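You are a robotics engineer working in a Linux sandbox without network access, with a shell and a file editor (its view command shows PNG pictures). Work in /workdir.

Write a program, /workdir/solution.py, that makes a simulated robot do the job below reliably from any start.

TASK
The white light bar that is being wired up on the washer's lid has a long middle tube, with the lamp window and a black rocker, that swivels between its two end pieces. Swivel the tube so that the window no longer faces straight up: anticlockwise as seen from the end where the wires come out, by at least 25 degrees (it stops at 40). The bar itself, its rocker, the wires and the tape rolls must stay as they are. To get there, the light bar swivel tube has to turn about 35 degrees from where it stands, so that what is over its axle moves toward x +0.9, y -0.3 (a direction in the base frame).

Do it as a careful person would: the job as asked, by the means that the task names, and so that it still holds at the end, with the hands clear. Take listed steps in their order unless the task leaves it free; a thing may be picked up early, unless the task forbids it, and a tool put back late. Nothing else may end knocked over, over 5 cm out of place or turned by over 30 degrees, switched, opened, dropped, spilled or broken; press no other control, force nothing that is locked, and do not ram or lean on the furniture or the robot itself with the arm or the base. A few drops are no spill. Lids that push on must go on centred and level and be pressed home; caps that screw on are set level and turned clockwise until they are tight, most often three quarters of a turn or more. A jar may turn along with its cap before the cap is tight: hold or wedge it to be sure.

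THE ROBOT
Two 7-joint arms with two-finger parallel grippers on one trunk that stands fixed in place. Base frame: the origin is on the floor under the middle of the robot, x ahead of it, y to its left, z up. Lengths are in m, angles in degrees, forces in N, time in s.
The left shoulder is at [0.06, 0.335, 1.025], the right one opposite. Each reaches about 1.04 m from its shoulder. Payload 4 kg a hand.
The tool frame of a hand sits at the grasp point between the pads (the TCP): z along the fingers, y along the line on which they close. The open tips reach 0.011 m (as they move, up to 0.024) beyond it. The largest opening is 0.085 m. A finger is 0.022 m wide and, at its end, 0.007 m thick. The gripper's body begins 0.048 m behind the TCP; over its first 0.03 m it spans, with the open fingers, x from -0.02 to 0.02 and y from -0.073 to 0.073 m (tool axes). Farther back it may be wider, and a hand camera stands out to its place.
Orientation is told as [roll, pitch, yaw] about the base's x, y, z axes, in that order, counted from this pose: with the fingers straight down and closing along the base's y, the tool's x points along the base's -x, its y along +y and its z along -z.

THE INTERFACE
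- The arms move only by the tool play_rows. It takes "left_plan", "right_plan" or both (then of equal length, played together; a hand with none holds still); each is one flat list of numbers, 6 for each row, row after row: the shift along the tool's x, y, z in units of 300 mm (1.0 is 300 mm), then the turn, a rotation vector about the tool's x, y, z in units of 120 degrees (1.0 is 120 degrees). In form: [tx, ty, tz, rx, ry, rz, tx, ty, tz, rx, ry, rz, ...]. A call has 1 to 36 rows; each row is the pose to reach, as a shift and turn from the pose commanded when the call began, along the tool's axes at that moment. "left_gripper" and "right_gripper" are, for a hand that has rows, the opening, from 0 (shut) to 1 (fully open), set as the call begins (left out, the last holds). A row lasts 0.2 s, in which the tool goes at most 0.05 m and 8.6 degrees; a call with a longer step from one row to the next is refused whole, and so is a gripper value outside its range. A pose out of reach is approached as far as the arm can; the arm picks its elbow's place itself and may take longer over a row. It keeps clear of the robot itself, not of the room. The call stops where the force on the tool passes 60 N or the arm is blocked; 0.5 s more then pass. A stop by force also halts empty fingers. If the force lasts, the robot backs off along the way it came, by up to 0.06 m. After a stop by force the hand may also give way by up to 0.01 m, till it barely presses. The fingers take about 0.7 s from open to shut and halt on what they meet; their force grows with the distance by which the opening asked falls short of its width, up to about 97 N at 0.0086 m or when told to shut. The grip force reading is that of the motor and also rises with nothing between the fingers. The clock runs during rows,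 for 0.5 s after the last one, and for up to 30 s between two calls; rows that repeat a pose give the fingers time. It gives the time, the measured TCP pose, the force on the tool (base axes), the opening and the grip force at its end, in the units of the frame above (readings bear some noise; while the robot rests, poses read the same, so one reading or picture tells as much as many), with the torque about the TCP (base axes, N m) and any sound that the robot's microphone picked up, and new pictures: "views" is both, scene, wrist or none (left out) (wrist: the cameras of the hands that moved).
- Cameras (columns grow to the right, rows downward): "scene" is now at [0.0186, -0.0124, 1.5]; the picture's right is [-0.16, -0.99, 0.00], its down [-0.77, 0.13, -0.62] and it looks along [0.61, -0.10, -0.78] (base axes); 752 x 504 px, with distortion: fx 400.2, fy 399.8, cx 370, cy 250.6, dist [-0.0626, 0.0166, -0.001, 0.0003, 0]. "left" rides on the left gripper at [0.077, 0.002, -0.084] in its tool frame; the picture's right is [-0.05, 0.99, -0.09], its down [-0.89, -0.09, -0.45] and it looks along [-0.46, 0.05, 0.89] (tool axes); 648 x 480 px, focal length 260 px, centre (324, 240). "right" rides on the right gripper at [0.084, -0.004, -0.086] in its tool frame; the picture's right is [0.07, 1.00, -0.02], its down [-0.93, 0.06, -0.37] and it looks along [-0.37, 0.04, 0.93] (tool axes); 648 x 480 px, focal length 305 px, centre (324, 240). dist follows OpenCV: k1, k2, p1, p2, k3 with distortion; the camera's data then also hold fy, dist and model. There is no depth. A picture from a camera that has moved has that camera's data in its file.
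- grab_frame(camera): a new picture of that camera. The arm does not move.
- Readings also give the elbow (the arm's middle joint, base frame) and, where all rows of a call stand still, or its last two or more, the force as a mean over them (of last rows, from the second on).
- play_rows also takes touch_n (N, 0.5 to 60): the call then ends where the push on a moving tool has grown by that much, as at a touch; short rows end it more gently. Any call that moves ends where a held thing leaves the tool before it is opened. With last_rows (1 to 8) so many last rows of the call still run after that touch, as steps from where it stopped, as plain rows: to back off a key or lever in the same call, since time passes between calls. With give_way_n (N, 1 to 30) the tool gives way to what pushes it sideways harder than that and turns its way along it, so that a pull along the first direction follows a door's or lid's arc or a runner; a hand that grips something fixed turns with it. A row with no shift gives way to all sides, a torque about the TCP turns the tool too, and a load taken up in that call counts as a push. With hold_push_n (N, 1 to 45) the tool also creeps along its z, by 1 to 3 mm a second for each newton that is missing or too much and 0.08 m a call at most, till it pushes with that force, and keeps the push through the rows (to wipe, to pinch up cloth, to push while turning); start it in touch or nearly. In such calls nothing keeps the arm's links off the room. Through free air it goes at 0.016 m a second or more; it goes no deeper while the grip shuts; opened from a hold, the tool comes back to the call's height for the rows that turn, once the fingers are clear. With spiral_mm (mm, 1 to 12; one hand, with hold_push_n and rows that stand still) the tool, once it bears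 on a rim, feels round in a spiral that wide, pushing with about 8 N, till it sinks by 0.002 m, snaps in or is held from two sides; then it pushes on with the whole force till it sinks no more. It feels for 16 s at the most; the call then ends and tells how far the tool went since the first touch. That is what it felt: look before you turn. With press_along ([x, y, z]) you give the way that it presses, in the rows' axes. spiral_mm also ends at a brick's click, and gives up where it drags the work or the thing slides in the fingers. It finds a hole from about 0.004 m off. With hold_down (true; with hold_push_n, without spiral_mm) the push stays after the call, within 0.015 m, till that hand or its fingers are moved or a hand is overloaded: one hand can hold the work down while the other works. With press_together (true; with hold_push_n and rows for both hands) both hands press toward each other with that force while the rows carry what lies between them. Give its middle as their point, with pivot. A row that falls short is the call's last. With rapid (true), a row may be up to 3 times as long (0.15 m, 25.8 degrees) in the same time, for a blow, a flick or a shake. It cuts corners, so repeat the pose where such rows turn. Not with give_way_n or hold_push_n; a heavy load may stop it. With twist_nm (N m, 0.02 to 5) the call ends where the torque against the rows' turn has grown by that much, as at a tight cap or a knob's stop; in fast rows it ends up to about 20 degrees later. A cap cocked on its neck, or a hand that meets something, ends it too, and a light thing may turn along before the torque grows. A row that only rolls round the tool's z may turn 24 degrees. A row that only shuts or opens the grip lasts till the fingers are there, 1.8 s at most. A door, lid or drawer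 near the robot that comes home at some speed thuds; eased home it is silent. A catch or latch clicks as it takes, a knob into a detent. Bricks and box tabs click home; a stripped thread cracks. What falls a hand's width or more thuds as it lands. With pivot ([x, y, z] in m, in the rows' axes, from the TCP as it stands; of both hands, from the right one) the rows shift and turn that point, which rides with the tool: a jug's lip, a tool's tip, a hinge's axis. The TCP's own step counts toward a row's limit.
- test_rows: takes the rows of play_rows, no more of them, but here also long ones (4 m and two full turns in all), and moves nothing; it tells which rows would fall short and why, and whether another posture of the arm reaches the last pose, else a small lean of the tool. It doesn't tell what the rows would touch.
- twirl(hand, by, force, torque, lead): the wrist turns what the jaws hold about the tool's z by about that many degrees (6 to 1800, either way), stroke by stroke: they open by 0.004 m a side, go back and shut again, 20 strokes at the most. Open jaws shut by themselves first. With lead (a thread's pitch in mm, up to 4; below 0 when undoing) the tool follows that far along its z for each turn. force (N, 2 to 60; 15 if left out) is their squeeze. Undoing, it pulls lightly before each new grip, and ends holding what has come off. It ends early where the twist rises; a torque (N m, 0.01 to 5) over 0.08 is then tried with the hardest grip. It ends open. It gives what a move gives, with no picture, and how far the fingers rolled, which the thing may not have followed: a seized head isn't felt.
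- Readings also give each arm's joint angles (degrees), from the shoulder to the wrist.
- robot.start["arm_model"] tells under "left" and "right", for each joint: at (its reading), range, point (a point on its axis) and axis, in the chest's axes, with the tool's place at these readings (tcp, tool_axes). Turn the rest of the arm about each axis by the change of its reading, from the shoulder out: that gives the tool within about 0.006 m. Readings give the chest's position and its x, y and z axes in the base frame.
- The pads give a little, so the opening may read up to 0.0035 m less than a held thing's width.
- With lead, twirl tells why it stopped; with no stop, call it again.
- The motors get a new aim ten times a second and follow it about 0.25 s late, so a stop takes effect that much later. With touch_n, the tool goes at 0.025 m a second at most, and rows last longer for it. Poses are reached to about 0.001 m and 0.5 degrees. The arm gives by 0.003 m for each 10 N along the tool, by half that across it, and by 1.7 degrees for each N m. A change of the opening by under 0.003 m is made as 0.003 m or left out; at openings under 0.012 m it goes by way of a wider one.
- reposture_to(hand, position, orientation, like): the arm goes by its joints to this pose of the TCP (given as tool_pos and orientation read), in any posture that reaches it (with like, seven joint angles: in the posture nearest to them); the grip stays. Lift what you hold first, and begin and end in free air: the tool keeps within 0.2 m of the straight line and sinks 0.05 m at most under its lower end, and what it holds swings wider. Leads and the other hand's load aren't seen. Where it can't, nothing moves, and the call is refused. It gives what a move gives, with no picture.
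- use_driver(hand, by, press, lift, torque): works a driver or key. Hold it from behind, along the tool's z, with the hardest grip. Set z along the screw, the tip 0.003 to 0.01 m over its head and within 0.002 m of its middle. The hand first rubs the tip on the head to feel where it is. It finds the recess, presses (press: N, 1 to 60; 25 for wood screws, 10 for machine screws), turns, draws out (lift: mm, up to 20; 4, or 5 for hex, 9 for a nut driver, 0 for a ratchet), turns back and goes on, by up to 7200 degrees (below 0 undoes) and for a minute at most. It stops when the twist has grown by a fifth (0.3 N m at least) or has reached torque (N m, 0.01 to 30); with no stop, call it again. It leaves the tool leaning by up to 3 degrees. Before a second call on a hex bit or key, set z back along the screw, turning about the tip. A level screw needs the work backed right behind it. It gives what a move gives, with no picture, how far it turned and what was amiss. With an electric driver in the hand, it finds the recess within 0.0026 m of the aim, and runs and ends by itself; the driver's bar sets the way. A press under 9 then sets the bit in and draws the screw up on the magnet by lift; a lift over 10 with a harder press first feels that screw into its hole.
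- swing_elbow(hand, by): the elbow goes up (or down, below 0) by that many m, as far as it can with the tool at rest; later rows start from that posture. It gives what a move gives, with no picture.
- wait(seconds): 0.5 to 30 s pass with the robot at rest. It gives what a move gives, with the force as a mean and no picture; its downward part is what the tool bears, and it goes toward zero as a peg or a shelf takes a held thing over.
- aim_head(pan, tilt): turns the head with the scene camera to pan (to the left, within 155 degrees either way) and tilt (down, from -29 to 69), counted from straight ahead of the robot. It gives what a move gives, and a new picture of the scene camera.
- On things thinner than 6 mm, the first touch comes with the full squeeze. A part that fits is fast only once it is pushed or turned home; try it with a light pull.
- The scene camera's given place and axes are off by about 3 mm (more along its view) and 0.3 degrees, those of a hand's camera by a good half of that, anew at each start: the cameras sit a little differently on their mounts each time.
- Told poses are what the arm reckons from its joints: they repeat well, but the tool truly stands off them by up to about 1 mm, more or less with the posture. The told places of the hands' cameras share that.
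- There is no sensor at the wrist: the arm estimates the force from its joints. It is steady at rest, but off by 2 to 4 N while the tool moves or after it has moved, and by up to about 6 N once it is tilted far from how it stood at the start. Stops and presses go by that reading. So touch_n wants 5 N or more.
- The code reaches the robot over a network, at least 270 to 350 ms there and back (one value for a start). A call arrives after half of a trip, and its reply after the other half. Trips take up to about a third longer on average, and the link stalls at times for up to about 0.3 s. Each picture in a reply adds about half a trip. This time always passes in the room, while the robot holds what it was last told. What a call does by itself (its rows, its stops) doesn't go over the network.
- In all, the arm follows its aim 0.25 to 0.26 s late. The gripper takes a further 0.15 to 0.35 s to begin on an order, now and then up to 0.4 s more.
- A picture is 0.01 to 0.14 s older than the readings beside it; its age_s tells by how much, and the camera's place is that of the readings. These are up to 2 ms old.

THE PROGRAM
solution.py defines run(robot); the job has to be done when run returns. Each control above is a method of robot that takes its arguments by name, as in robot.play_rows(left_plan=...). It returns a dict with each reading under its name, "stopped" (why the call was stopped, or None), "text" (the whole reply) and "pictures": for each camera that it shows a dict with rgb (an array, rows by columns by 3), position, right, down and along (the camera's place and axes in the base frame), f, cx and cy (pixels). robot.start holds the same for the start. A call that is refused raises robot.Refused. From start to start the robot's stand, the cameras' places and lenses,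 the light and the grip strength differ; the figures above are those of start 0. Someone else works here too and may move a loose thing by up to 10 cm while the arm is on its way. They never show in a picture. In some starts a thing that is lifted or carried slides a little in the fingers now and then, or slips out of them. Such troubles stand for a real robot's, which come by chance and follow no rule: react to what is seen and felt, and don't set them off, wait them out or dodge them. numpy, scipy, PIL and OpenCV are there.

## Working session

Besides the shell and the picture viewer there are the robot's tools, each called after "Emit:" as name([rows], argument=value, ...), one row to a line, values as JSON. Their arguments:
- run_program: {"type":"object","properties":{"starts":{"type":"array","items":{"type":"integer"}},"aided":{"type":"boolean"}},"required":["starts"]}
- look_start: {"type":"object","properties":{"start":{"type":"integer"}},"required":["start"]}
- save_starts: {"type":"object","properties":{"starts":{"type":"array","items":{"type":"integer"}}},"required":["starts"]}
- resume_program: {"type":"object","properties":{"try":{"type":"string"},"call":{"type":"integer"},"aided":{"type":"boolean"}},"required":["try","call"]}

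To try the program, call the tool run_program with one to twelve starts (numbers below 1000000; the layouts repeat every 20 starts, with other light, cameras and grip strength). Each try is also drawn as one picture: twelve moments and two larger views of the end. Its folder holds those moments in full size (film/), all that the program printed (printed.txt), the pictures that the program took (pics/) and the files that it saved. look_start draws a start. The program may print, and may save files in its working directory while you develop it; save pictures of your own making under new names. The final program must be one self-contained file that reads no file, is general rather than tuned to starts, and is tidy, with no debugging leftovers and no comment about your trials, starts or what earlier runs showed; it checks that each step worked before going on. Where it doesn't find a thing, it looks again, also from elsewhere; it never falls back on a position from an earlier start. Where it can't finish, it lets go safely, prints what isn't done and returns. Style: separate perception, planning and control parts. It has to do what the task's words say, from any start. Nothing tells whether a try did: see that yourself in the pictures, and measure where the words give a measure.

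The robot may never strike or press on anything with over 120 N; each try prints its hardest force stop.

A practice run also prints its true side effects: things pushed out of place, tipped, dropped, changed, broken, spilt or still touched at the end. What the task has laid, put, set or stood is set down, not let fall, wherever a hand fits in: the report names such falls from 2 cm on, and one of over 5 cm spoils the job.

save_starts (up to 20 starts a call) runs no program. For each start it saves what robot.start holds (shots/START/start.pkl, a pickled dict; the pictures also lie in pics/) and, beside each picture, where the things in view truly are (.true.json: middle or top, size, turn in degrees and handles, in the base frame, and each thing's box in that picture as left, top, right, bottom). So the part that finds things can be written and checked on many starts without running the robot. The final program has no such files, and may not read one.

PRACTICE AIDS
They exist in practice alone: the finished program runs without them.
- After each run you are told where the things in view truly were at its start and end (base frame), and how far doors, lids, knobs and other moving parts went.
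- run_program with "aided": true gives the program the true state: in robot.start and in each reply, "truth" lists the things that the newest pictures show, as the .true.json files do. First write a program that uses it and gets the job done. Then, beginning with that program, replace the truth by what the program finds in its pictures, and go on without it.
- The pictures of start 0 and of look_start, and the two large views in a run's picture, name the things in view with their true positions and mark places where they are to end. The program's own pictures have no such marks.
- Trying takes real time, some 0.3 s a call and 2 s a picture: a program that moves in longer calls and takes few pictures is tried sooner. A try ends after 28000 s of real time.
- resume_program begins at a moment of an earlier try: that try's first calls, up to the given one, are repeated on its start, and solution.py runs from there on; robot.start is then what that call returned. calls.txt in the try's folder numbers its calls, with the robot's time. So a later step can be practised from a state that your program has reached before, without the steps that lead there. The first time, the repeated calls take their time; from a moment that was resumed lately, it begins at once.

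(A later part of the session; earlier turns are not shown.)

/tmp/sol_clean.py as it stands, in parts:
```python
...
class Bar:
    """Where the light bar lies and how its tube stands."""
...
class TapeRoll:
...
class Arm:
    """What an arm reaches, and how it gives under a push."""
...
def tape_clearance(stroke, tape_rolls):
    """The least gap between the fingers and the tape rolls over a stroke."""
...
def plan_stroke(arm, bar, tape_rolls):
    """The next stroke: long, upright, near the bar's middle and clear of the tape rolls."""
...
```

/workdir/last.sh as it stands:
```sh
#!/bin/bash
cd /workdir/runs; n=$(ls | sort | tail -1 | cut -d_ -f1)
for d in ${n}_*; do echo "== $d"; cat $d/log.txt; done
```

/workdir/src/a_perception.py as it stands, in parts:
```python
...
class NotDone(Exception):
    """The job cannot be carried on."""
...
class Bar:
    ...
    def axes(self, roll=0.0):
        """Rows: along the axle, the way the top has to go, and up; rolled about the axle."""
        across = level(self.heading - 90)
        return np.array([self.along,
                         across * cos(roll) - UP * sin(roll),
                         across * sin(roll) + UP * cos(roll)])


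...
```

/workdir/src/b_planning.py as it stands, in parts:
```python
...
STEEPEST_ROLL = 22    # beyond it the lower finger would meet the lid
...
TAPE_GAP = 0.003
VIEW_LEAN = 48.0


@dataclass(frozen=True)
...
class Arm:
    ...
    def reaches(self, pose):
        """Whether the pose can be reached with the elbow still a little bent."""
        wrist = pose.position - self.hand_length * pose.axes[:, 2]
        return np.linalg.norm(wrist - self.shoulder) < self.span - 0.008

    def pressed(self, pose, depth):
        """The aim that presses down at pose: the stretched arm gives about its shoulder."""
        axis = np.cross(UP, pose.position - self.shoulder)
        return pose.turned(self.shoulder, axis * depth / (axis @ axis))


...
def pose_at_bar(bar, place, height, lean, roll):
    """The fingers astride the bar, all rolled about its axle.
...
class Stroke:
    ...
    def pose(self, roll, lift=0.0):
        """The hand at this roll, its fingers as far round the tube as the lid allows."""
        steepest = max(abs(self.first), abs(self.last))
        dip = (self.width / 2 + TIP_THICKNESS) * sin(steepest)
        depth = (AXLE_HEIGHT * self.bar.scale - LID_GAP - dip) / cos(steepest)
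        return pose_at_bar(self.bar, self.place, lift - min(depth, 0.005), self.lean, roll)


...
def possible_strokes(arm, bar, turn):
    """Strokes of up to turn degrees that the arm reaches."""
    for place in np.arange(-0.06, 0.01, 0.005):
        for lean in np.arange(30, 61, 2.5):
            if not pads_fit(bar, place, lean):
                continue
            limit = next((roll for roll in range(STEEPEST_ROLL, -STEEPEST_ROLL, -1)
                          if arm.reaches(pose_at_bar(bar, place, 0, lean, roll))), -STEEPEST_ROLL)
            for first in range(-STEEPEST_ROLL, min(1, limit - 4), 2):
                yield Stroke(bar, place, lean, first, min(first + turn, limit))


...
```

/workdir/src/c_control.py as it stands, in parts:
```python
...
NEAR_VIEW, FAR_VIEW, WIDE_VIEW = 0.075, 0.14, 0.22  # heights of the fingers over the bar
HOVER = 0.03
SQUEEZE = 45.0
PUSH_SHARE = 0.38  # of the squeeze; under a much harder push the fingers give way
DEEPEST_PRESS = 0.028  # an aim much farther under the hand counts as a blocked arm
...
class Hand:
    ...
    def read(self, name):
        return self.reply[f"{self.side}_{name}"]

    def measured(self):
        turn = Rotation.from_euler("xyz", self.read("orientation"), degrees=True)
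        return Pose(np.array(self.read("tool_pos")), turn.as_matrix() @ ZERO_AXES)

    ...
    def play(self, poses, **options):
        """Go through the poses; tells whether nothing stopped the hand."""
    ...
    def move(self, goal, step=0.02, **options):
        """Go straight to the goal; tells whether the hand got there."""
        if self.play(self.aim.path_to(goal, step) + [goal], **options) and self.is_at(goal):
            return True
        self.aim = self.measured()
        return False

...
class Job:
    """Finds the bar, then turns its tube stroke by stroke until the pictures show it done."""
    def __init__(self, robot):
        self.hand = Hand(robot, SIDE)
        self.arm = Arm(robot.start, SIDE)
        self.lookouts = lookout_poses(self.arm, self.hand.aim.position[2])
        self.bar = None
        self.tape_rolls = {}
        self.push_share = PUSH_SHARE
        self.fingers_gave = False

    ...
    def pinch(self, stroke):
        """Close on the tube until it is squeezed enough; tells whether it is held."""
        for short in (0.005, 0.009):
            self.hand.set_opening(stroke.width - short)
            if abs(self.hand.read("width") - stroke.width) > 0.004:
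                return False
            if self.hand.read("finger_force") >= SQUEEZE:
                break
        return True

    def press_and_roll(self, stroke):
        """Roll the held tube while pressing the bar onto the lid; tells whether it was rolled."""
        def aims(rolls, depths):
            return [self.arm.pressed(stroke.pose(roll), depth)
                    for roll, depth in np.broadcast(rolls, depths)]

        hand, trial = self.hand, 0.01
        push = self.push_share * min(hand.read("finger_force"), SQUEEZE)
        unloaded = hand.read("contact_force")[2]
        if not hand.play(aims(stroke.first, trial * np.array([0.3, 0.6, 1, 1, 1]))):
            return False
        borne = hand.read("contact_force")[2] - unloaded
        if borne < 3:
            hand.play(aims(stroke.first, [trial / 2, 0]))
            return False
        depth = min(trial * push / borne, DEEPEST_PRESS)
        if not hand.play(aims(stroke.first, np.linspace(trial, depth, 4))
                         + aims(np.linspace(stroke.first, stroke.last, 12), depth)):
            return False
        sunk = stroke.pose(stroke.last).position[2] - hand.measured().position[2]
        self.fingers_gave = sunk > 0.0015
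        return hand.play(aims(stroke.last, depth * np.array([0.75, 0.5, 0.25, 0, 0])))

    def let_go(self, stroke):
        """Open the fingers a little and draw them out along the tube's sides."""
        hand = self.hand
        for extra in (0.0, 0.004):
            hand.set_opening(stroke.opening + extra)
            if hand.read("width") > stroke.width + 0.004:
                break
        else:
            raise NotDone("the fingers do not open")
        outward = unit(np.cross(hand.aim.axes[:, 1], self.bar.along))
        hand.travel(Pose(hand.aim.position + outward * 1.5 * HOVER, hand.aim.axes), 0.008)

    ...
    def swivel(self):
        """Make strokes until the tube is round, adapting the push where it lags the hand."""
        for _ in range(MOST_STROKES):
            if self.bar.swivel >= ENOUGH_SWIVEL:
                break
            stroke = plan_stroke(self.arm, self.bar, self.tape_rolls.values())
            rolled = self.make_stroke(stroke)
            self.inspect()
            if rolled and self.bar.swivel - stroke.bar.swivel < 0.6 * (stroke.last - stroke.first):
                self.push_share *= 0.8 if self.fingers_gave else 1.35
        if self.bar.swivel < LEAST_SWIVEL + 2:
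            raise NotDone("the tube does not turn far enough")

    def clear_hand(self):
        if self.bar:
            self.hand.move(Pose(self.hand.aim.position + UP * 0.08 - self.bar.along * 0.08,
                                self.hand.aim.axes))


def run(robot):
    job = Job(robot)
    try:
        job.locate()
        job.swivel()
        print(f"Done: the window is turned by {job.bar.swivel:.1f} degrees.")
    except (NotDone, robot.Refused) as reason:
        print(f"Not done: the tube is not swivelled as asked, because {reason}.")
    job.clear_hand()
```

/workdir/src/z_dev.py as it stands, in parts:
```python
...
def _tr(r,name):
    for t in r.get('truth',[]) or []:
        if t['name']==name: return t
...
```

```bash
cd /workdir && ./last.sh
```

```text
== 015_start103
locate [ 1.7 -0.7  1.6] sw -0.7/0.0 moved [0, 0, 0] pics 5 rolls {'black': 1, 'red': 5}
stroke True s-0.000 lean 42.5 -22..-5 gap 4 share 0.38 F 19 dep -23 sunk 0.2 pinch True -0.0001 38.0 -> [1.1 0.5 1.6] sw 13.7/13.3 moved [1, 0, 0] [1, 5]
stroke True s-0.000 lean 37.5 -20..-9 gap 7 share 0.38 F 15 dep -19 sunk 0.6 pinch True 0.0003 37.1 -> [1.1 0.5 1.6] sw 26.3/25.5 moved [1, 0, 0] [0, 5]
stroke True s-0.000 lean 37.5 -18..-9 gap 7 share 0.38 F 12 dep -19 sunk 0.8 pinch True -0.0001 38.4 -> [1.1 0.5 1.6] sw 34.8/34.1 moved [1, 0, 0] [0, 5]
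min q4 16.4 |q6| 12.7 elbow 104
== 015_start105
locate [-1.6 -1.1  1.2] sw -0.3/0.0 moved [0, 0, 0] pics 5 rolls {'black': 3, 'red': 5}
stroke True s-0.000 lean 35.0 -18..-0 gap 7 share 0.38 F 9 dep -11 sunk 0.0 pinch True -0.0003 26.2 -> [-1.4  1.1  1.2] sw 16.9/16.8 moved [2, 0, 0] [3, 5]
stroke True s-0.000 lean 35.0 -18..0 gap 7 share 0.38 F 9 dep -9 sunk 1.4 pinch True -0.0000 26.4 -> [-1.4  1.1  1.2] sw 39.6/40.0 moved [2, 0, 0] [3, 5]
min q4 16.8 |q6| 17.9 elbow 103
== 015_start114
locate [-1.7 -0.9  0.4] sw -0.4/0.0 moved [0, 0, 0] pics 5 rolls {'black': 2, 'red': 7}
stroke True s-0.000 lean 57.5 -8..10 gap 3 share 0.38 F 17 dep -21 sunk 0.4 pinch True -0.0002 43.1 -> [-2.1  0.5  0.4] sw 17.0/17.7 moved [1, 0, 0] [2, 7]
stroke True s-0.000 lean 57.5 -8..10 gap 3 share 0.38 F 17 dep -20 sunk 0.3 pinch True 0.0005 43.4 -> [-2.9  1.   0.4] sw 35.5/35.5 moved [2, 0, 0] [2, 8]
min q4 8.1 |q6| 4.0 elbow 107
== 015_start7
locate [-2.  -0.9  1.6] sw -1.1/0.0 moved [0, 0, 0] pics 5 rolls {'black': 4, 'red': 7}
stroke True s-0.005 lean 40.0 -22..-8 gap 4 share 0.38 F 24 dep -26 sunk -0.3 pinch True -0.0001 70.3 -> [-1.6  0.1  1.6] sw 14.8/14.2 moved [1, 0, 0] [5, 7]
stroke True s-0.000 lean 37.5 -20..-10 gap 6 share 0.38 F 21 dep -21 sunk -0.8 pinch True 0.0002 70.0 -> [-1.6  0.1  1.6] sw 25.2/24.4 moved [1, 0, 0] [5, 6]
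stroke True s-0.000 lean 45.0 -14..-5 gap 6 share 0.38 F 23 dep -25 sunk -0.2 pinch True -0.0001 70.0 -> [-1.6  0.1  1.6] sw 34.4/33.6 moved [1, 0, 0] [6, 7]
min q4 15.4 |q6| 10.6 elbow 104
```

```bash
cd /workdir && cat > src/z_trace.py <<'EOF'

def _state(h,tag,stroke):
    r=h.robot._r.grab_frame(camera='right')
    b=_tr(r,'light bar'); t=_tr(r,'light bar swivel tube')
    m=h.measured()
    if tag=='pinched': LAST['loc']=m.axes.T@(stroke.bar.centre-m.position)
    d=stroke.bar.axes()@(m.position+m.axes@LAST['loc']-stroke.bar.centre)*1000
    y=stroke.bar.axes()@m.axes[:,1]
    LOG.append(f"      {tag}: tilt {b and b['tilt']} z {b['foot_top_z']} {t['pivot'][2]} now {t and t['now']} roll {np.degrees(np.arctan(-y[2]/y[1])):.1f} d {d} F {np.array(h.read('contact_force'))} w {h.read('width')} g {h.read('finger_force')}")
def _par0(self, stroke):
    def aims(rolls, depths):
        return [self.arm.pressed(stroke.pose(roll), depth) for roll, depth in np.broadcast(rolls, depths)]
    hand, trial, push = self.hand, 0.01, 16
    _state(hand,'pinched',stroke)
    unloaded = hand.read("contact_force")[2]
    hand.play(aims(stroke.first, trial * np.array([0.3, 0.6, 1, 1, 1])))
    borne = hand.read("contact_force")[2] - unloaded
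    depth = min(trial * push / borne, DEEPEST_PRESS)
    hand.play(aims(stroke.first, np.linspace(trial, depth, 4))); _state(hand,f'pressed {depth:.3f}',stroke)
    q=np.linspace(stroke.first,stroke.last,4)
    for a,b in zip(q,q[1:]):
        hand.play(aims(np.linspace(a, b, 4), depth)); _state(hand,'roll',stroke)
    hand.play(aims(stroke.last, depth * np.array([1, 1, 0.75, 0.5, 0.25, 0, 0]))); _state(hand,'eased',stroke)
    return True
Job.press_and_roll=_par0
EOF
cat src/a_perception.py src/b_planning.py src/c_control.py src/z_dev.py src/z_trace.py > solution.py
```

```text
(no output)
```

Emit:
run_program(starts=[105], aided=true)

```text
start 105: the program ran to its end; ended at 133 s after 83 calls; force stops 0; side effects: none; picture: runs/016_start105/film.png
truly, at the start (base frame, m): light bar swivel tube middle [0.875, -0.087, 0.723], turned to -0.0 degrees (shut -40.0, open 40.0); multimeter dial middle [0.359, -0.232, 0.744], turned to 0.0 degrees (shut 0.0, open 120.0); red meter probe middle [0.492, -0.228, 0.717], turned -96.0 degrees; black meter probe middle [0.495, -0.195, 0.717], turned -96.0 degrees; black wire offcut middle [0.452, -0.285, 0.711]; red wire offcut middle [0.502, -0.302, 0.711]; red test lead middle [0.537, -0.318, 0.712]; black test lead middle [0.542, -0.321, 0.712]; multimeter middle [0.36, -0.218, 0.724], turned -96.0 degrees; white cable offcut middle [0.571, -0.299, 0.712]
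truly, at the end (base frame, m): light bar swivel tube middle [0.874, -0.086, 0.723], turned to -35.0 degrees (shut -40.0, open 40.0); second black tape strip middle [0.798, -0.126, 0.719], its own corners [[0.774, -0.109, 0.711], [0.827, -0.121, 0.711], [0.827, -0.121, 0.727], [0.774, -0.109, 0.727]], 9% lying open; black insulating tape roll middle [0.803, -0.104, 0.719], turned -21.0 degrees; spin tub lid middle [0.848, -0.306, 0.704], turned to -0.0 degrees (shut 0.0, open 104.0); first black tape strip middle [0.791, -0.085, 0.719], its own corners [[0.82, -0.081, 0.711], [0.774, -0.108, 0.711], [0.774, -0.108, 0.727], [0.82, -0.081, 0.727]], 9% lying open; light bar middle [0.873, -0.086, 0.722], turned -121.0 degrees; first red tape strip middle [0.917, -0.119, 0.719], its own corners [[0.936, -0.099, 0.711], [0.922, -0.146, 0.711], [0.922, -0.146, 0.726], [0.936, -0.099, 0.726]], 10% lying open; red insulating tape roll middle [0.933, -0.124, 0.718], turned -76.0 degrees; light bar rocker switch middle [0.894, -0.064, 0.732], turned to -12.0 degrees (shut -12.0, open 12.0); second red tape strip middle [0.947, -0.133, 0.719], its own corners [[0.923, -0.146, 0.711], [0.951, -0.106, 0.711], [0.951, -0.106, 0.726], [0.923, -0.146, 0.726]], 9% lying open; wash tub lid middle [0.883, -0.016, 0.704], turned to -0.0 degrees (shut 0.0, open 104.0); white cable offcut middle [0.571, -0.299, 0.712]; wash selector dial middle [1.045, -0.215, 0.725], turned to 0.0 degrees (shut -90.0, open 90.0); spin timer dial middle [1.033, -0.328, 0.725], turned to 0.0 degrees (shut 0.0, open 270.0); red lamp lead middle [0.916, 0.008, 0.712]; black lamp lead middle [0.886, 0.024, 0.711]
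truly, parts that move: light bar swivel tube turns from -40 (shut) to 40 (open) degrees: -0 at the start, -35 to -0 on the way, -35 at the end; multimeter dial turns from 0 (shut) to 120 (open) degrees: 0 at the start, 0 to 0 on the way, 0 at the end; light bar rocker switch turns from -12 (shut) to 12 (open) degrees: -12 at the start, -12 to -12 on the way, -12 at the end; wash tub lid turns from 0 (shut) to 104 (open) degrees: -0 at the start, -0 to -0 on the way, -0 at the end; spin tub lid turns from 0 (shut) to 104 (open) degrees: -0 at the start, -0 to -0 on the way, -0 at the end; wash selector dial turns from -90 (shut) to 90 (open) degrees: 0 at the start, 0 to 0 on the way, 0 at the end; wash timer dial turns from 0 (shut) to 300 (open) degrees: 0 at the start, 0 to 0 on the way, 0 at the end; spin timer dial turns from 0 (shut) to 270 (open) degrees: 0 at the start, 0 to 0 on the way, 0 at the end
Done: the window is turned by 35.2 degrees.
```

```bash
cd /workdir && ./last.sh
```

```text
== 016_start105
locate [-1.4 -1.3  1.5] sw -0.4/0.0 moved [0, 0, 0] pics 5 rolls {'black': 3, 'red': 5}
      pinched: tilt 0 z [0.71, 0.734] 0.722 now -0.8 roll -18.0 d [0. 0. 0.] F [ 2.8 -1.  -0.9] w 0.026 g 26.1
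      pressed 0.020: tilt 0 z [0.71, 0.734] 0.722 now -0.1 roll -18.3 d [-0.2 -0.2 -0. ] F [ 3.9  0.  15.3] w 0.026 g 26.2
      roll: tilt 0 z [0.71, 0.734] 0.722 now -4.9 roll -12.4 d [-0.3 -0.4 -0.3] F [ 3.9  1.5 15.8] w 0.026 g 26.4
      roll: tilt 0 z [0.71, 0.734] 0.722 now -10.0 roll -6.1 d [-0.3 -0.2 -0.5] F [ 3.3  2.8 15.8] w 0.026 g 26.3
      roll: tilt 0 z [0.71, 0.734] 0.722 now -15.0 roll -0.1 d [-0.8 -0.4 -0.8] F [ 4.7  2.3 16.1] w 0.026 g 25.9
      eased: tilt 0 z [0.71, 0.734] 0.722 now -14.8 roll -0.3 d [ 0.2 -1.  -0.9] F [ 1.6 -0.3 -1. ] w 0.026 g 25.7
stroke True s-0.000 lean 35.0 -18..-0 gap 7 share 0.38  pinch True -0.0003 26.1 -> [-1.2  1.   1.5] sw 14.5/14.8 moved [2, 0, 0] [3, 5]
      pinched: tilt 0 z [0.71, 0.734] 0.722 now -14.8 roll -5.9 d [0. 0. 0.] F [ 1.9 -0.8  0.2] w 0.026 g 26.2
      pressed 0.019: tilt 0 z [0.71, 0.734] 0.722 now -13.4 roll -5.9 d [-0.   0.1 -0.3] F [ 3.   0.1 15.9] w 0.026 g 25.8
      roll: tilt 0 z [0.71, 0.734] 0.722 now -15.7 roll -2.5 d [-0.2  0.5 -0.5] F [ 6.9  2.  15.2] w 0.026 g 25.8
      roll: tilt 0 z [0.71, 0.734] 0.722 now -18.4 roll 0.9 d [-0.1  0.5 -0.8] F [ 6.   2.8 15.7] w 0.026 g 25.9
      roll: tilt 0 z [0.71, 0.734] 0.722 now -21.9 roll 4.6 d [-0.4  0.5 -1. ] F [ 5.   2.1 16. ] w 0.026 g 25.3
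      eased: tilt 0 z [0.711, 0.734] 0.723 now -21.5 roll 4.3 d [-0.6  0.3 -0.6] F [ 2.9  0.5 -0.4] w 0.026 g 25.6
stroke True s-0.000 lean 42.5 -6..4 gap 9 share 0.38  pinch True -0.0003 26.2 -> [-1.2  1.   1.5] sw 20.8/21.5 moved [2, 0, 0] [3, 5]
      pinched: tilt 0 z [0.71, 0.734] 0.722 now -21.4 roll -8.2 d [0. 0. 0.] F [ 2.1 -0.5 -0.9] w 0.0263 g 26.3
      pressed 0.018: tilt 0 z [0.71, 0.734] 0.722 now -21.6 roll -8.1 d [-0.5 -0.3 -0.1] F [ 4.8  1.6 14. ] w 0.0263 g 26.1
      roll: tilt 0 z [0.71, 0.734] 0.722 now -26.2 roll -3.4 d [-0.5 -0.4 -0. ] F [ 5.1  2.7 14.5] w 0.0263 g 26.1
      roll: tilt 0 z [0.71, 0.734] 0.722 now -31.1 roll 1.8 d [-0.7 -0.6 -0.1] F [ 5.5  2.9 13.7] w 0.0263 g 26.0
      roll: tilt 0 z [0.71, 0.734] 0.722 now -35.0 roll 6.4 d [-1.2 -0.6 -0.4] F [ 6.   2.9 13.7] w 0.0263 g 26.1
      eased: tilt 0 z [0.711, 0.734] 0.723 now -35.0 roll 6.5 d [ 0.1 -1.1  0.1] F [ 1.5  0.  -1. ] w 0.0263 g 25.8
stroke True s-0.000 lean 45.0 -8..6 gap 7 share 0.38  pinch True -0.0000 26.3 -> [-1.2  1.   1.5] sw 35.2/35.0 moved [2, 0, 0] [4, 5]
min q4 19.0 |q6| 17.9 elbow 100
```

```bash
cd /workdir && python3 - <<'EOF'
def sub(path,old,new):
    s=open(path).read(); assert s.count(old)==1,(path,old); open(path,'w').write(s.replace(old,new))
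A,B,C='src/a_perception.py','src/b_planning.py','src/c_control.py'
sub(C,'under a much harder push the fingers give way','under a much harder push the pads slip')
sub(C,'self.fingers_gave = False','self.pads_slipped = False')
sub(C,'''        self.fingers_gave = sunk > 0.0015
        return hand.play(aims(stroke.last, depth * np.array([0.75, 0.5, 0.25, 0, 0])))
''','''        self.pads_slipped = sunk > 0.0015
        rest = max(sunk, 0)  # easing off any farther would lift the bar
        return hand.play(aims(stroke.last, [*np.linspace(depth, rest, 5), rest]))
''')
sub(C,'if self.fingers_gave else','if self.pads_slipped else')
sub(C,'HOVER = 0.03\n','')
sub(C,'outward * 1.5 * HOVER','outward * RETREAT')
sub(B,'VIEW_LEAN = 48.0\n','VIEW_LEAN = 48.0\nHOVER, RETREAT = 0.03, 0.045  # of the fingers over their grip, before and after a stroke\n')
sub(B,'''    for place in np.arange(-0.06, 0.01, 0.005):
''','''    def in_reach(place, lean, roll):
        return all(arm.reaches(pose_at_bar(bar, place, lift, lean, roll)) for lift in (0, RETREAT))

    for place in np.arange(-0.06, 0.01, 0.005):
''')
sub(B,'if arm.reaches(pose_at_bar(bar, place, 0, lean, roll))), -STEEPEST_ROLL)','if in_reach(place, lean, roll)), -STEEPEST_ROLL)')
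EOF
cat src/a_perception.py src/b_planning.py src/c_control.py > /tmp/sol_clean.py; cat common.py; ls shots/3 shots/3/pics; ls *.py
```

```text
import numpy as np, pickle
from scipy.spatial.transform import Rotation as Rot
R0=np.diag([-1.,1.,-1.]); UP=np.array([0,0,1.])
def unit(v): v=np.asarray(v,float); return v/np.linalg.norm(v)
def ori2R(o): return Rot.from_euler('xyz',o,degrees=True).as_matrix()@R0
def R2ori(R): return Rot.from_matrix(R@R0.T).as_euler('xyz',degrees=True)
def pose(r,h): return np.array(r[h+'_tool_pos'],float), ori2R(r[h+'_orientation'])
def rows_for(p0,Ra,poses):
    out=[]
    for p,R in poses:
        out+=list(Ra.T@(p-p0)/0.3)+list(np.degrees(Rot.from_matrix(Ra.T@R).as_rotvec())/120)
    return [float(v) for v in out]
def line(p0,Ra,p1,Rb,step=0.03,turn=6):
    rv=Rot.from_matrix(Ra.T@Rb).as_rotvec()
    n=int(max(1,np.ceil(np.linalg.norm(p1-p0)/step),np.ceil(np.degrees(np.linalg.norm(rv))/turn)))
    return [(p0+(p1-p0)*k/n, Ra@Rot.from_rotvec(rv*k/n).as_matrix()) for k in range(1,n+1)]
def aimR(heading,tilt):
    h=np.array([np.cos(np.radians(heading)),np.sin(np.radians(heading)),0]); t=np.radians(tilt)
    z=h*np.sin(t)-UP*np.cos(t); x=h*np.cos(t)+UP*np.sin(t)
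    return np.column_stack([x,np.cross(z,x),z])
class Arm:
    def __init__(s,robot,h):
        s.robot=robot; s.h=h; s.r=robot.start; s.p,s.R=pose(s.r,h)
    def play(s,poses,grip=None,**kw):
        for i in range(0,len(poses),36):
            ch=poses[i:i+36]
            a={s.h+'_plan':rows_for(s.p,s.R,ch)}
            if grip is not None: a[s.h+'_gripper']=float(grip)
            s.r=s.robot.play_rows(**a,**kw)
            if s.r['stopped']:
                print('STOP',s.r['stopped']); s.p,s.R=pose(s.r,s.h); break
            s.p,s.R=ch[-1]
        return s.r
    def move(s,p,R,step=0.03,turn=6,**kw):
        return s.play(line(s.p,s.R,np.array(p,float),R,step,turn),**kw)
    def repost(s,p,R,**kw):
        s.r=s.robot.reposture_to(hand=s.h,position=[float(v) for v in p],orientation=[float(v) for v in R2ori(R)],**kw)
        s.p,s.R=np.array(p,float),R
        return s.r
    def show(s,tag):
        r=s.r;h=s.h;p,R=pose(r,h)
        print(tag,'t',r['time'],'p',p,'err',np.round(p-s.p,4),np.round(np.degrees(Rot.from_matrix(R@s.R.T).as_rotvec()),1),'F',r[h+'_contact_force'],'T',r[h+'_torque'],'w',r[h+'_width'],r[h+'_finger_force'],'q',r[h+'_joint angles'])
def gripPose(c,a,s0,lam,phi,d,tip=0.0235):
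    Q=Rot.from_rotvec(a*np.radians(phi)).as_matrix()
    R=aimR(np.degrees(np.arctan2(a[1],a[0])),lam)
    off=a*s0-UP*d-tip*R[:,2]+0.011*R[:,0]
    return c+Q@off,Q@R
def truth(r,name):
    for t in r.get('truth',[]):
        if t['name']==name: return t
def tell(r):
    t=truth(r,'light bar swivel tube'); b=truth(r,'light bar'); k=truth(r,'light bar rocker switch'); bl=truth(r,'black insulating tape roll')
    print('    TRUTH tube',t and (t['now'],t['pivot']),'bar',b and (b['centre'],b['yaw'],b['tilt'],b['foot_top_z']),'rocker',k and (k['centre'],k['now']),'roll',bl and bl['centre'])
shots/3:
pics
start.pkl

shots/3/pics:
000_left.json
000_left.png
000_left.true.json
000_right.json
000_right.png
000_right.true.json
000_scene.json
000_scene.png
000_scene.true.json
common.py
exp2.py
mont.py
solution.py
t1.py
t2.py
t3.py
t4.py
t5.py
t6.py
t7.py
t8.py
t9.py
```

```bash
cd /workdir && cat > /tmp/plan.py <<'EOF'
import sys,pickle,glob,json,time; sys.path.insert(0,'/tmp')
from sol_clean import *
# relative places of the rolls and the scale, from the recorded runs
for f in sorted(glob.glob('/workdir/runs/010_*/rec.pkl'))[:0]: pass
rows=[]
for s in range(40):
    st=pickle.load(open(f'/workdir/shots/{s}/start.pkl','rb')); T={}
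    for f in glob.glob(f'/workdir/shots/{s}/pics/*.true.json'):
        j=json.load(open(f)); j=j if isinstance(j,list) else j.get('things',j)
        for t in j: T[t['name']]=t
    t=T.get('light bar swivel tube')
    if not t: continue
    rows.append((s,st,t,T))
    
for s,st,t,T in rows:
    h=np.degrees(np.arctan2(-t['axis'][1],-t['axis'][0]))
    sc=T['light bar']['size'][0]/0.223 if 'light bar' in T else t['pivot'][2]/0.822
    bar=Bar(np.array(t['pivot']),h,sc,0); arm=Arm(st,'right')
    k=T.get('black insulating tape roll')
    rel=None if not k else (bar.axes()@(np.array(k['centre'])-bar.centre)/sc*1000).round()
    out=[]
    for far,closer in ((0,0),(0.02,0.005),(0.04,0.005)):
        b=replace(bar,centre=bar.centre+bar.axes()[1]*far)
        rolls=[TapeRoll(b.centre+np.array([-0.060,-0.0615+closer,0.007])*sc@b.axes(),0.036*sc),TapeRoll(b.centre+np.array([0,0.079-closer,0.007])*sc@b.axes(),0.03*sc)]
        t0=time.time()
        try:
            p=plan_stroke(arm,b,rolls); out.append(f'{p.first}..{p.last:.0f} l{p.lean:.0f} g{tape_clearance(p,rolls)*1000:.0f}')
        except NotDone: out.append('NONE')
    print(s,round(sc,2),rel,out,f'{time.time()-t0:.1f}s')
EOF
python3 /tmp/plan.py
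```

```text
0 1.01 None ['-14..1 l50 g3', '-14..-4 l50 g3', '-22..-16 l38 g4'] 0.6s
1 1.01 [-59. -61.  -4.] ['-8..9 l50 g7', '-10..7 l52 g4', '-22..-7 l38 g4'] 0.5s
2 0.99 None ['-10..8 l42 g9', '-14..4 l42 g7', '-14..3 l48 g4'] 0.5s
3 0.88 None ['-22..-5 l42 g4', '-22..-13 l38 g3', '-22..-17 l38 g3'] 0.5s
4 0.89 [-61. -61.  -4.] ['-8..10 l40 g9', '-10..8 l42 g7', '-20..-2 l32 g6'] 0.3s
5 0.88 None ['-8..10 l52 g7', '-12..6 l52 g4', '-22..-7 l38 g3'] 0.5s
6 0.99 None ['-10..7 l52 g5', '-20..-5 l40 g4', '-20..-9 l40 g4'] 0.5s
7 0.89 [-60. -61.  -5.] ['-22..-9 l40 g5', '-22..-15 l38 g4', 'NONE'] 0.4s
8 0.89 None ['-22..-5 l42 g3', '-22..-11 l40 g3', '-22..-16 l40 g3'] 0.5s
9 0.9 [-61. -62.  -4.] ['-10..8 l40 g7', '-8..9 l45 g7', '-10..8 l52 g5'] 0.4s
10 1.0 None ['-10..8 l45 g8', '-14..3 l42 g7', '-14..3 l48 g4'] 0.5s
11 0.98 None ['-12..6 l48 g6', '-18..-1 l42 g4', '-20..-5 l42 g3'] 0.5s
12 0.99 [-59. -60.  -5.] ['-8..10 l40 g10', '-8..10 l40 g8', '-10..8 l40 g8'] 0.1s
13 1.0 None ['-14..1 l50 g3', '-14..-4 l50 g3', '-22..-16 l38 g3'] 0.5s
14 1.02 None ['-10..6 l55 g3', '-12..-1 l52 g3', '-20..-13 l40 g3'] 0.6s
15 0.87 [-59. -61.  -5.] ['-10..8 l42 g7', '-14..3 l40 g5', '-22..-4 l35 g4'] 0.4s
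16 0.88 None ['-10..8 l40 g8', '-12..5 l40 g6', '-10..8 l52 g4'] 0.4s
17 1.01 [-60. -61.  -5.] ['-10..8 l45 g8', '-12..5 l45 g7', '-16..1 l45 g4'] 0.5s
18 1.01 None ['-10..8 l42 g9', '-12..6 l45 g7', '-12..4 l48 g6'] 0.4s
19 0.91 None ['-10..8 l40 g7', '-8..9 l45 g7', '-10..7 l50 g6'] 0.3s
20 1.01 None ['-14..1 l50 g3', '-14..-4 l50 g3', '-22..-16 l38 g4'] 0.5s
21 1.01 None ['-8..9 l50 g7', '-10..7 l52 g4', '-22..-7 l38 g4'] 0.5s
22 0.99 None ['-10..8 l42 g9', '-14..4 l42 g7', '-16..0 l42 g5'] 0.5s
23 0.88 None ['-22..-6 l42 g4', '-22..-13 l38 g3', '-22..-17 l38 g3'] 0.5s
24 0.89 [-61. -61.  -4.] ['-8..10 l40 g9', '-10..8 l42 g7', '-20..-2 l32 g6'] 0.3s
25 0.88 None ['-8..10 l52 g7', '-12..6 l52 g4', '-22..-7 l38 g3'] 0.5s
26 0.99 None ['-10..7 l52 g5', '-20..-5 l40 g4', '-20..-9 l40 g4'] 0.5s
27 0.89 None ['-22..-9 l40 g5', '-22..-15 l38 g4', 'NONE'] 0.4s
28 0.89 None ['-22..-5 l42 g3', '-22..-11 l40 g3', '-22..-16 l40 g3'] 0.5s
29 0.9 None ['-10..8 l40 g7', '-8..9 l45 g7', '-10..8 l52 g5'] 0.4s
30 1.0 None ['-10..8 l45 g8', '-14..3 l42 g7', '-14..3 l48 g4'] 0.5s
31 0.98 None ['-12..6 l48 g6', '-20..-3 l40 g4', '-20..-5 l42 g3'] 0.5s
32 0.99 [-59. -60.  -5.] ['-8..10 l40 g10', '-8..10 l40 g8', '-10..8 l40 g8'] 0.1s
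33 1.0 None ['-14..1 l50 g3', '-14..-4 l50 g3', '-22..-16 l38 g3'] 0.5s
34 1.02 None ['-10..6 l55 g3', '-12..-1 l52 g3', '-20..-13 l40 g3'] 0.6s
35 0.87 [-59. -61.  -5.] ['-10..8 l42 g7', '-14..3 l40 g5', '-22..-4 l35 g4'] 0.4s
36 0.88 [-59. -61.  -3.] ['-10..8 l40 g8', '-12..5 l40 g6', '-10..8 l52 g4'] 0.4s
37 1.01 None ['-10..8 l45 g8', '-12..5 l45 g7', '-16..1 l45 g4'] 0.5s
38 1.01 None ['-10..8 l42 g9', '-12..6 l45 g7', '-12..4 l48 g6'] 0.4s
39 0.93 [-60. -61.  -3.] ['-10..8 l40 g8', '-8..10 l50 g7', '-10..7 l50 g6'] 0.2s
```

```bash
cd /workdir && python3 - <<'EOF'
def sub(path,old,new):
    s=open(path).read(); assert s.count(old)==1,(path,old); open(path,'w').write(s.replace(old,new))
A,B,C='src/a_perception.py','src/b_planning.py','src/c_control.py'
sub(C,'''        self.pads_slipped = False
''','''        self.pads_slipped = False
        self.holding = False
''')
sub(C,'''tells whether it is held."""
''','''tells whether it is held."""
        self.holding = True
''')
sub(C,'''            raise NotDone("the fingers do not open")
''','''            raise NotDone("the fingers do not open")
        self.holding = False
''')
sub(C,'''        if self.bar:
            self.hand.move(''','''        if self.bar and not self.holding:
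            self.hand.move(''')
sub(C,'''        print(f"Not done: the tube is not swivelled as asked, because {reason}.")
''','''        state = f"last seen at {job.bar.swivel:.1f} degrees" if job.bar else "untouched"
        print(f"Not done: swivelling the tube ({state}), because {reason}.")
''')
EOF
cat > src/z_shift.py <<'EOF'

_loc=Job.locate
def _shifted(self):
    _loc(self)
    cases={875:(-0.045,0,0),859:(0.03,-0.07,15),879:(0.09,-0.01,-5),895:(0,-0.014,0)}
    a,c,h=cases[min(cases,key=lambda k:abs(k-LAST['light bar swivel tube']['pivot'][0]*1000))]
    d=np.array([a,c,0])@self.bar.axes(); LOG.append(f'SHIFT {a,c,h}')
    self.bar=replace(self.bar,centre=self.bar.centre+d,heading=self.bar.heading+h)
    self.tape_rolls={n:replace(t,top=t.top+d) for n,t in self.tape_rolls.items()}
Job.locate=_shifted
EOF
cat src/a_perception.py src/b_planning.py src/c_control.py src/z_dev.py src/z_shift.py > solution.py
```

```text
(no output)
```

Emit:
run_program(starts=[103,105,7,114], aided=true)

```text
start 103: the program ran to its end; ended at 110 s after 52 calls; force stops 0; side effects: none; picture: runs/017_start103/film.png
truly, at the start (base frame, m): light bar swivel tube middle [0.859, 0.045, 0.722], turned to -0.0 degrees (shut -40.0, open 40.0); multimeter dial middle [0.37, -0.194, 0.744], turned to 0.0 degrees (shut 0.0, open 120.0); multimeter middle [0.369, -0.18, 0.723], turned -86.0 degrees; black meter probe middle [0.495, -0.133, 0.715], turned -86.0 degrees; red meter probe middle [0.497, -0.166, 0.715], turned -86.0 degrees; black wire offcut middle [0.473, -0.23, 0.71]; red wire offcut middle [0.526, -0.238, 0.71]; red test lead middle [0.564, -0.247, 0.711]; black test lead middle [0.569, -0.25, 0.711]; white cable offcut middle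 [0.594, -0.222, 0.711]
truly, at the end (base frame, m): light bar swivel tube middle [0.858, 0.046, 0.722], turned to -34.0 degrees (shut -40.0, open 40.0); second black tape strip middle [0.789, -0.008, 0.717], its own corners [[0.762, 0.004, 0.709], [0.818, 0.002, 0.709], [0.818, 0.002, 0.726], [0.762, 0.004, 0.726]], 9% lying open; black insulating tape roll middle [0.79, 0.015, 0.717], turned -11.0 degrees; spin tub lid middle [0.872, -0.178, 0.703], turned to -0.0 degrees (shut 0.0, open 104.0); first black tape strip middle [0.775, 0.033, 0.717], its own corners [[0.804, 0.043, 0.709], [0.761, 0.006, 0.709], [0.761, 0.006, 0.726], [0.804, 0.043, 0.726]], 8% lying open; light bar middle [0.858, 0.046, 0.721], turned -110.0 degrees; first red tape strip middle [0.906, 0.022, 0.717], its own corners [[0.916, 0.051, 0.709], [0.917, -0.005, 0.709], [0.917, -0.005, 0.725], [0.916, 0.051, 0.725]], 10% lying open; red insulating tape roll middle [0.924, 0.02, 0.717], turned -66.0 degrees; light bar rocker switch middle [0.875, 0.071, 0.731], turned to -12.0 degrees (shut -12.0, open 12.0); second red tape strip middle [0.94, 0.012, 0.717], its own corners [[0.919, -0.006, 0.709], [0.939, 0.041, 0.709], [0.939, 0.041, 0.725], [0.919, -0.006, 0.725]], 9% lying open; wash tub lid middle [0.854, 0.118, 0.703], turned to -0.0 degrees (shut 0.0, open 104.0); white cable offcut middle [0.594, -0.222, 0.711]; wash selector dial middle [1.053, -0.051, 0.725], turned to 0.0 degrees (shut -90.0, open 90.0); spin timer dial middle [1.061, -0.166, 0.725], turned to 0.0 degrees (shut 0.0, open 270.0); red lamp lead middle [0.884, 0.147, 0.711]; black lamp lead middle [0.851, 0.158, 0.71]
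truly, parts that move: light bar swivel tube turns from -40 (shut) to 40 (open) degrees: -0 at the start, -34 to 0.2 on the way, -34 at the end; multimeter dial turns from 0 (shut) to 120 (open) degrees: 0 at the start, 0 to 0 on the way, 0 at the end; light bar rocker switch turns from -12 (shut) to 12 (open) degrees: -12 at the start, -12 to -12 on the way, -12 at the end; wash tub lid turns from 0 (shut) to 104 (open) degrees: -0 at the start, -0 to -0 on the way, -0 at the end; spin tub lid turns from 0 (shut) to 104 (open) degrees: -0 at the start, -0 to -0 on the way, -0 at the end; wash timer dial turns from 0 (shut) to 300 (open) degrees: 0 at the start, 0 to 0 on the way, 0 at the end; wash selector dial turns from -90 (shut) to 90 (open) degrees: 0 at the start, 0 to 0 on the way, 0 at the end; spin timer dial turns from 0 (shut) to 270 (open) degrees: 0 at the start, 0 to 0 on the way, 0 at the end
Done: the window is turned by 34.6 degrees.

start 105: the program ran to its end; ended at 105 s after 52 calls; force stops 0; side effects: none; picture: runs/017_start105/film.png
truly, at the start (base frame, m): light bar swivel tube middle [0.875, -0.087, 0.723], turned to -0.0 degrees (shut -40.0, open 40.0); multimeter dial middle [0.359, -0.232, 0.744], turned to 0.0 degrees (shut 0.0, open 120.0); red meter probe middle [0.492, -0.228, 0.717], turned -96.0 degrees; black meter probe middle [0.495, -0.195, 0.717], turned -96.0 degrees; black wire offcut middle [0.452, -0.285, 0.711]; red wire offcut middle [0.502, -0.302, 0.711]; red test lead middle [0.537, -0.318, 0.712]; black test lead middle [0.542, -0.321, 0.712]; multimeter middle [0.36, -0.218, 0.724], turned -96.0 degrees; white cable offcut middle [0.571, -0.299, 0.712]
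truly, at the end (base frame, m): light bar swivel tube middle [0.873, -0.087, 0.723], turned to -40.0 degrees (shut -40.0, open 40.0); second black tape strip middle [0.798, -0.126, 0.719], its own corners [[0.774, -0.109, 0.711], [0.827, -0.121, 0.711], [0.827, -0.121, 0.727], [0.774, -0.109, 0.727]], 9% lying open; black insulating tape roll middle [0.803, -0.104, 0.719], turned -21.0 degrees; spin tub lid middle [0.848, -0.306, 0.704], turned to -0.0 degrees (shut 0.0, open 104.0); first black tape strip middle [0.791, -0.085, 0.719], its own corners [[0.82, -0.081, 0.711], [0.774, -0.108, 0.711], [0.774, -0.108, 0.727], [0.82, -0.081, 0.727]], 9% lying open; light bar middle [0.873, -0.087, 0.722], turned -121.0 degrees; first red tape strip middle [0.917, -0.119, 0.719], its own corners [[0.936, -0.099, 0.711], [0.922, -0.146, 0.711], [0.922, -0.146, 0.726], [0.936, -0.099, 0.726]], 10% lying open; red insulating tape roll middle [0.933, -0.124, 0.718], turned -76.0 degrees; light bar rocker switch middle [0.894, -0.066, 0.731], turned to -12.0 degrees (shut -12.0, open 12.0); second red tape strip middle [0.947, -0.133, 0.719], its own corners [[0.923, -0.146, 0.711], [0.951, -0.106, 0.711], [0.951, -0.106, 0.726], [0.923, -0.146, 0.726]], 9% lying open; wash tub lid middle [0.883, -0.016, 0.704], turned to -0.0 degrees (shut 0.0, open 104.0); white cable offcut middle [0.571, -0.299, 0.712]; wash selector dial middle [1.045, -0.215, 0.725], turned to 0.0 degrees (shut -90.0, open 90.0); spin timer dial middle [1.033, -0.328, 0.725], turned to 0.0 degrees (shut 0.0, open 270.0); red lamp lead middle [0.915, 0.007, 0.712]; black lamp lead middle [0.887, 0.024, 0.711]
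truly, parts that move: light bar swivel tube turns from -40 (shut) to 40 (open) degrees: -0 at the start, -40 to -0 on the way, -40 at the end; multimeter dial turns from 0 (shut) to 120 (open) degrees: 0 at the start, 0 to 0 on the way, 0 at the end; light bar rocker switch turns from -12 (shut) to 12 (open) degrees: -12 at the start, -12 to -12 on the way, -12 at the end; wash tub lid turns from 0 (shut) to 104 (open) degrees: -0 at the start, -0 to -0 on the way, -0 at the end; spin tub lid turns from 0 (shut) to 104 (open) degrees: -0 at the start, -0 to -0 on the way, -0 at the end; wash selector dial turns from -90 (shut) to 90 (open) degrees: 0 at the start, 0 to 0 on the way, 0 at the end; wash timer dial turns from 0 (shut) to 300 (open) degrees: 0 at the start, 0 to 0 on the way, 0 at the end; spin timer dial turns from 0 (shut) to 270 (open) degrees: 0 at the start, 0 to 0 on the way, 0 at the end
Done: the window is turned by 39.8 degrees.

start 7: the program ran to its end; ended at 27 s after 11 calls; force stops 0; side effects: none; picture: runs/017_start7/film.png
truly, at the start (base frame, m): light bar swivel tube middle [0.879, 0.034, 0.729], turned to -0.0 degrees (shut -40.0, open 40.0); multimeter dial middle [0.377, -0.184, 0.751], turned to 0.0 degrees (shut 0.0, open 120.0); red meter probe middle [0.511, -0.161, 0.722], turned -88.0 degrees; black wire offcut middle [0.479, -0.224, 0.717]; red wire offcut middle [0.531, -0.235, 0.717]; black meter probe middle [0.511, -0.128, 0.722], turned -88.0 degrees; red test lead middle [0.569, -0.246, 0.718]; black test lead middle [0.574, -0.249, 0.718]; white cable offcut middle [0.6, -0.222, 0.718]; multimeter middle [0.376, -0.17, 0.73], turned -88.0 degrees; first black tape strip middle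 [0.794, 0.025, 0.724], its own corners [[0.823, 0.034, 0.716], [0.779, -0.001, 0.716], [0.778, -0.001, 0.733], [0.823, 0.034, 0.733]], 8% lying open; red cable wire middle [0.84, 0.18, 0.717]; black insulating tape roll middle [0.808, 0.007, 0.724], turned -13.0 degrees; second black tape strip middle [0.806, -0.017, 0.724], its own corners [[0.779, -0.003, 0.716], [0.835, -0.008, 0.716], [0.835, -0.008, 0.733], [0.779, -0.003, 0.733]], 9% lying open
truly, at the end (base frame, m): light bar swivel tube middle [0.879, 0.034, 0.729], turned to -0.0 degrees (shut -40.0, open 40.0); second black tape strip middle [0.806, -0.017, 0.724], its own corners [[0.779, -0.003, 0.716], [0.835, -0.008, 0.716], [0.835, -0.008, 0.733], [0.779, -0.003, 0.733]], 9% lying open; black insulating tape roll middle [0.808, 0.007, 0.724], turned -13.0 degrees; first black tape strip middle [0.794, 0.025, 0.724], its own corners [[0.823, 0.034, 0.716], [0.779, -0.001, 0.716], [0.778, -0.001, 0.733], [0.823, 0.034, 0.733]], 8% lying open; spin tub lid middle [0.881, -0.191, 0.709], turned to -0.0 degrees (shut 0.0, open 104.0); light bar middle [0.879, 0.034, 0.728], turned -113.0 degrees; first red tape strip middle [0.925, 0.008, 0.724], its own corners [[0.937, 0.037, 0.716], [0.934, -0.02, 0.716], [0.934, -0.02, 0.732], [0.937, 0.037, 0.732]], 10% lying open; light bar rocker switch middle [0.891, 0.061, 0.74], turned to -12.0 degrees (shut -12.0, open 12.0); red insulating tape roll middle [0.943, 0.005, 0.724], turned -68.0 degrees; second red tape strip middle [0.959, -0.003, 0.724], its own corners [[0.936, -0.02, 0.716], [0.959, 0.026, 0.716], [0.959, 0.026, 0.732], [0.936, -0.02, 0.732]], 10% lying open; wash tub lid middle [0.877, 0.107, 0.709], turned to -0.0 degrees (shut 0.0, open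 104.0); white cable offcut middle [0.6, -0.222, 0.718]; wash selector dial middle [1.069, -0.072, 0.731], turned to 0.0 degrees (shut -90.0, open 90.0); red lamp lead middle [0.91, 0.135, 0.718]; black lamp lead middle [0.877, 0.147, 0.717]; spin timer dial middle [1.072, -0.188, 0.731], turned to 0.0 degrees (shut 0.0, open 270.0)
truly, parts that move: light bar swivel tube turns from -40 (shut) to 40 (open) degrees: -0 at the start, -0 to -0 on the way, -0 at the end; multimeter dial turns from 0 (shut) to 120 (open) degrees: 0 at the start, 0 to 0 on the way, 0 at the end; light bar rocker switch turns from -12 (shut) to 12 (open) degrees: -12 at the start, -12 to -12 on the way, -12 at the end; wash tub lid turns from 0 (shut) to 104 (open) degrees: -0 at the start, -0 to -0 on the way, -0 at the end; spin tub lid turns from 0 (shut) to 104 (open) degrees: -0 at the start, -0 to -0 on the way, -0 at the end; wash selector dial turns from -90 (shut) to 90 (open) degrees: 0 at the start, 0 to 0 on the way, 0 at the end; spin timer dial turns from 0 (shut) to 270 (open) degrees: 0 at the start, 0 to 0 on the way, 0 at the end
Not done: swivelling the tube (last seen at -1.4 degrees), because no grip on the tube is both in reach and clear of the tape rolls.

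start 114: the program ran to its end; ended at 109 s after 50 calls; force stops 0; side effects: none; picture: runs/017_start114/film.png
truly, at the start (base frame, m): light bar swivel tube middle [0.895, -0.048, 0.835], turned to -0.0 degrees (shut -40.0, open 40.0); multimeter dial middle [0.301, -0.234, 0.86], turned to 0.0 degrees (shut 0.0, open 120.0); multimeter middle [0.303, -0.218, 0.836], turned -94.0 degrees; black meter probe middle [0.451, -0.186, 0.828], turned -94.0 degrees; red meter probe middle [0.448, -0.223, 0.828], turned -94.0 degrees; black wire offcut middle [0.412, -0.292, 0.821]; red wire offcut middle [0.47, -0.31, 0.821]; red test lead middle [0.511, -0.327, 0.823]; black test lead middle [0.517, -0.331, 0.823]; white cable offcut middle [0.549, -0.303, 0.823]
truly, at the end (base frame, m): light bar swivel tube middle [0.894, -0.048, 0.835], turned to -35.3 degrees (shut -40.0, open 40.0); second black tape strip middle [0.806, -0.096, 0.83], its own corners [[0.777, -0.077, 0.82], [0.84, -0.089, 0.82], [0.84, -0.089, 0.839], [0.777, -0.077, 0.839]], 9% lying open; black insulating tape roll middle [0.811, -0.07, 0.83], turned -19.0 degrees; first black tape strip middle [0.797, -0.047, 0.83], its own corners [[0.831, -0.041, 0.82], [0.777, -0.075, 0.82], [0.777, -0.075, 0.839], [0.831, -0.041, 0.839]], 8% lying open; spin tub lid middle [0.871, -0.302, 0.813], turned to -0.0 degrees (shut 0.0, open 104.0); light bar middle [0.893, -0.048, 0.834], turned -119.0 degrees; first red tape strip middle [0.943, -0.082, 0.829], its own corners [[0.96, -0.05, 0.82], [0.951, -0.115, 0.82], [0.95, -0.115, 0.838], [0.96, -0.05, 0.838]], 10% lying open; light bar rocker switch middle [0.917, -0.022, 0.845], turned to -12.0 degrees (shut -12.0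, open 12.0); red insulating tape roll middle [0.963, -0.088, 0.829], turned -74.0 degrees; second red tape strip middle [0.98, -0.099, 0.829], its own corners [[0.953, -0.115, 0.82], [0.984, -0.066, 0.82], [0.984, -0.066, 0.838], [0.953, -0.115, 0.838]], 9% lying open; wash tub lid middle [0.901, 0.035, 0.813], turned to -0.0 degrees (shut 0.0, open 104.0); wash selector dial middle [1.096, -0.19, 0.838], turned to 0.0 degrees (shut -90.0, open 90.0); red lamp lead middle [0.941, 0.063, 0.822]; black lamp lead middle [0.905, 0.081, 0.822]; white cable offcut middle [0.549, -0.303, 0.823]; spin timer dial middle [1.086, -0.321, 0.838], turned to 0.0 degrees (shut 0.0, open 270.0)
truly, parts that move: light bar swivel tube turns from -40 (shut) to 40 (open) degrees: -0 at the start, -35.3 to -0 on the way, -35.3 at the end; multimeter dial turns from 0 (shut) to 120 (open) degrees: 0 at the start, 0 to 0 on the way, 0 at the end; light bar rocker switch turns from -12 (shut) to 12 (open) degrees: -12 at the start, -12 to -12 on the way, -12 at the end; wash tub lid turns from 0 (shut) to 104 (open) degrees: -0 at the start, -0 to -0 on the way, -0 at the end; spin tub lid turns from 0 (shut) to 104 (open) degrees: -0 at the start, -0 to -0 on the way, -0 at the end; wash selector dial turns from -90 (shut) to 90 (open) degrees: 0 at the start, 0 to 0 on the way, 0 at the end; spin timer dial turns from 0 (shut) to 270 (open) degrees: 0 at the start, 0 to 0 on the way, 0 at the end
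Done: the window is turned by 35.2 degrees.
```

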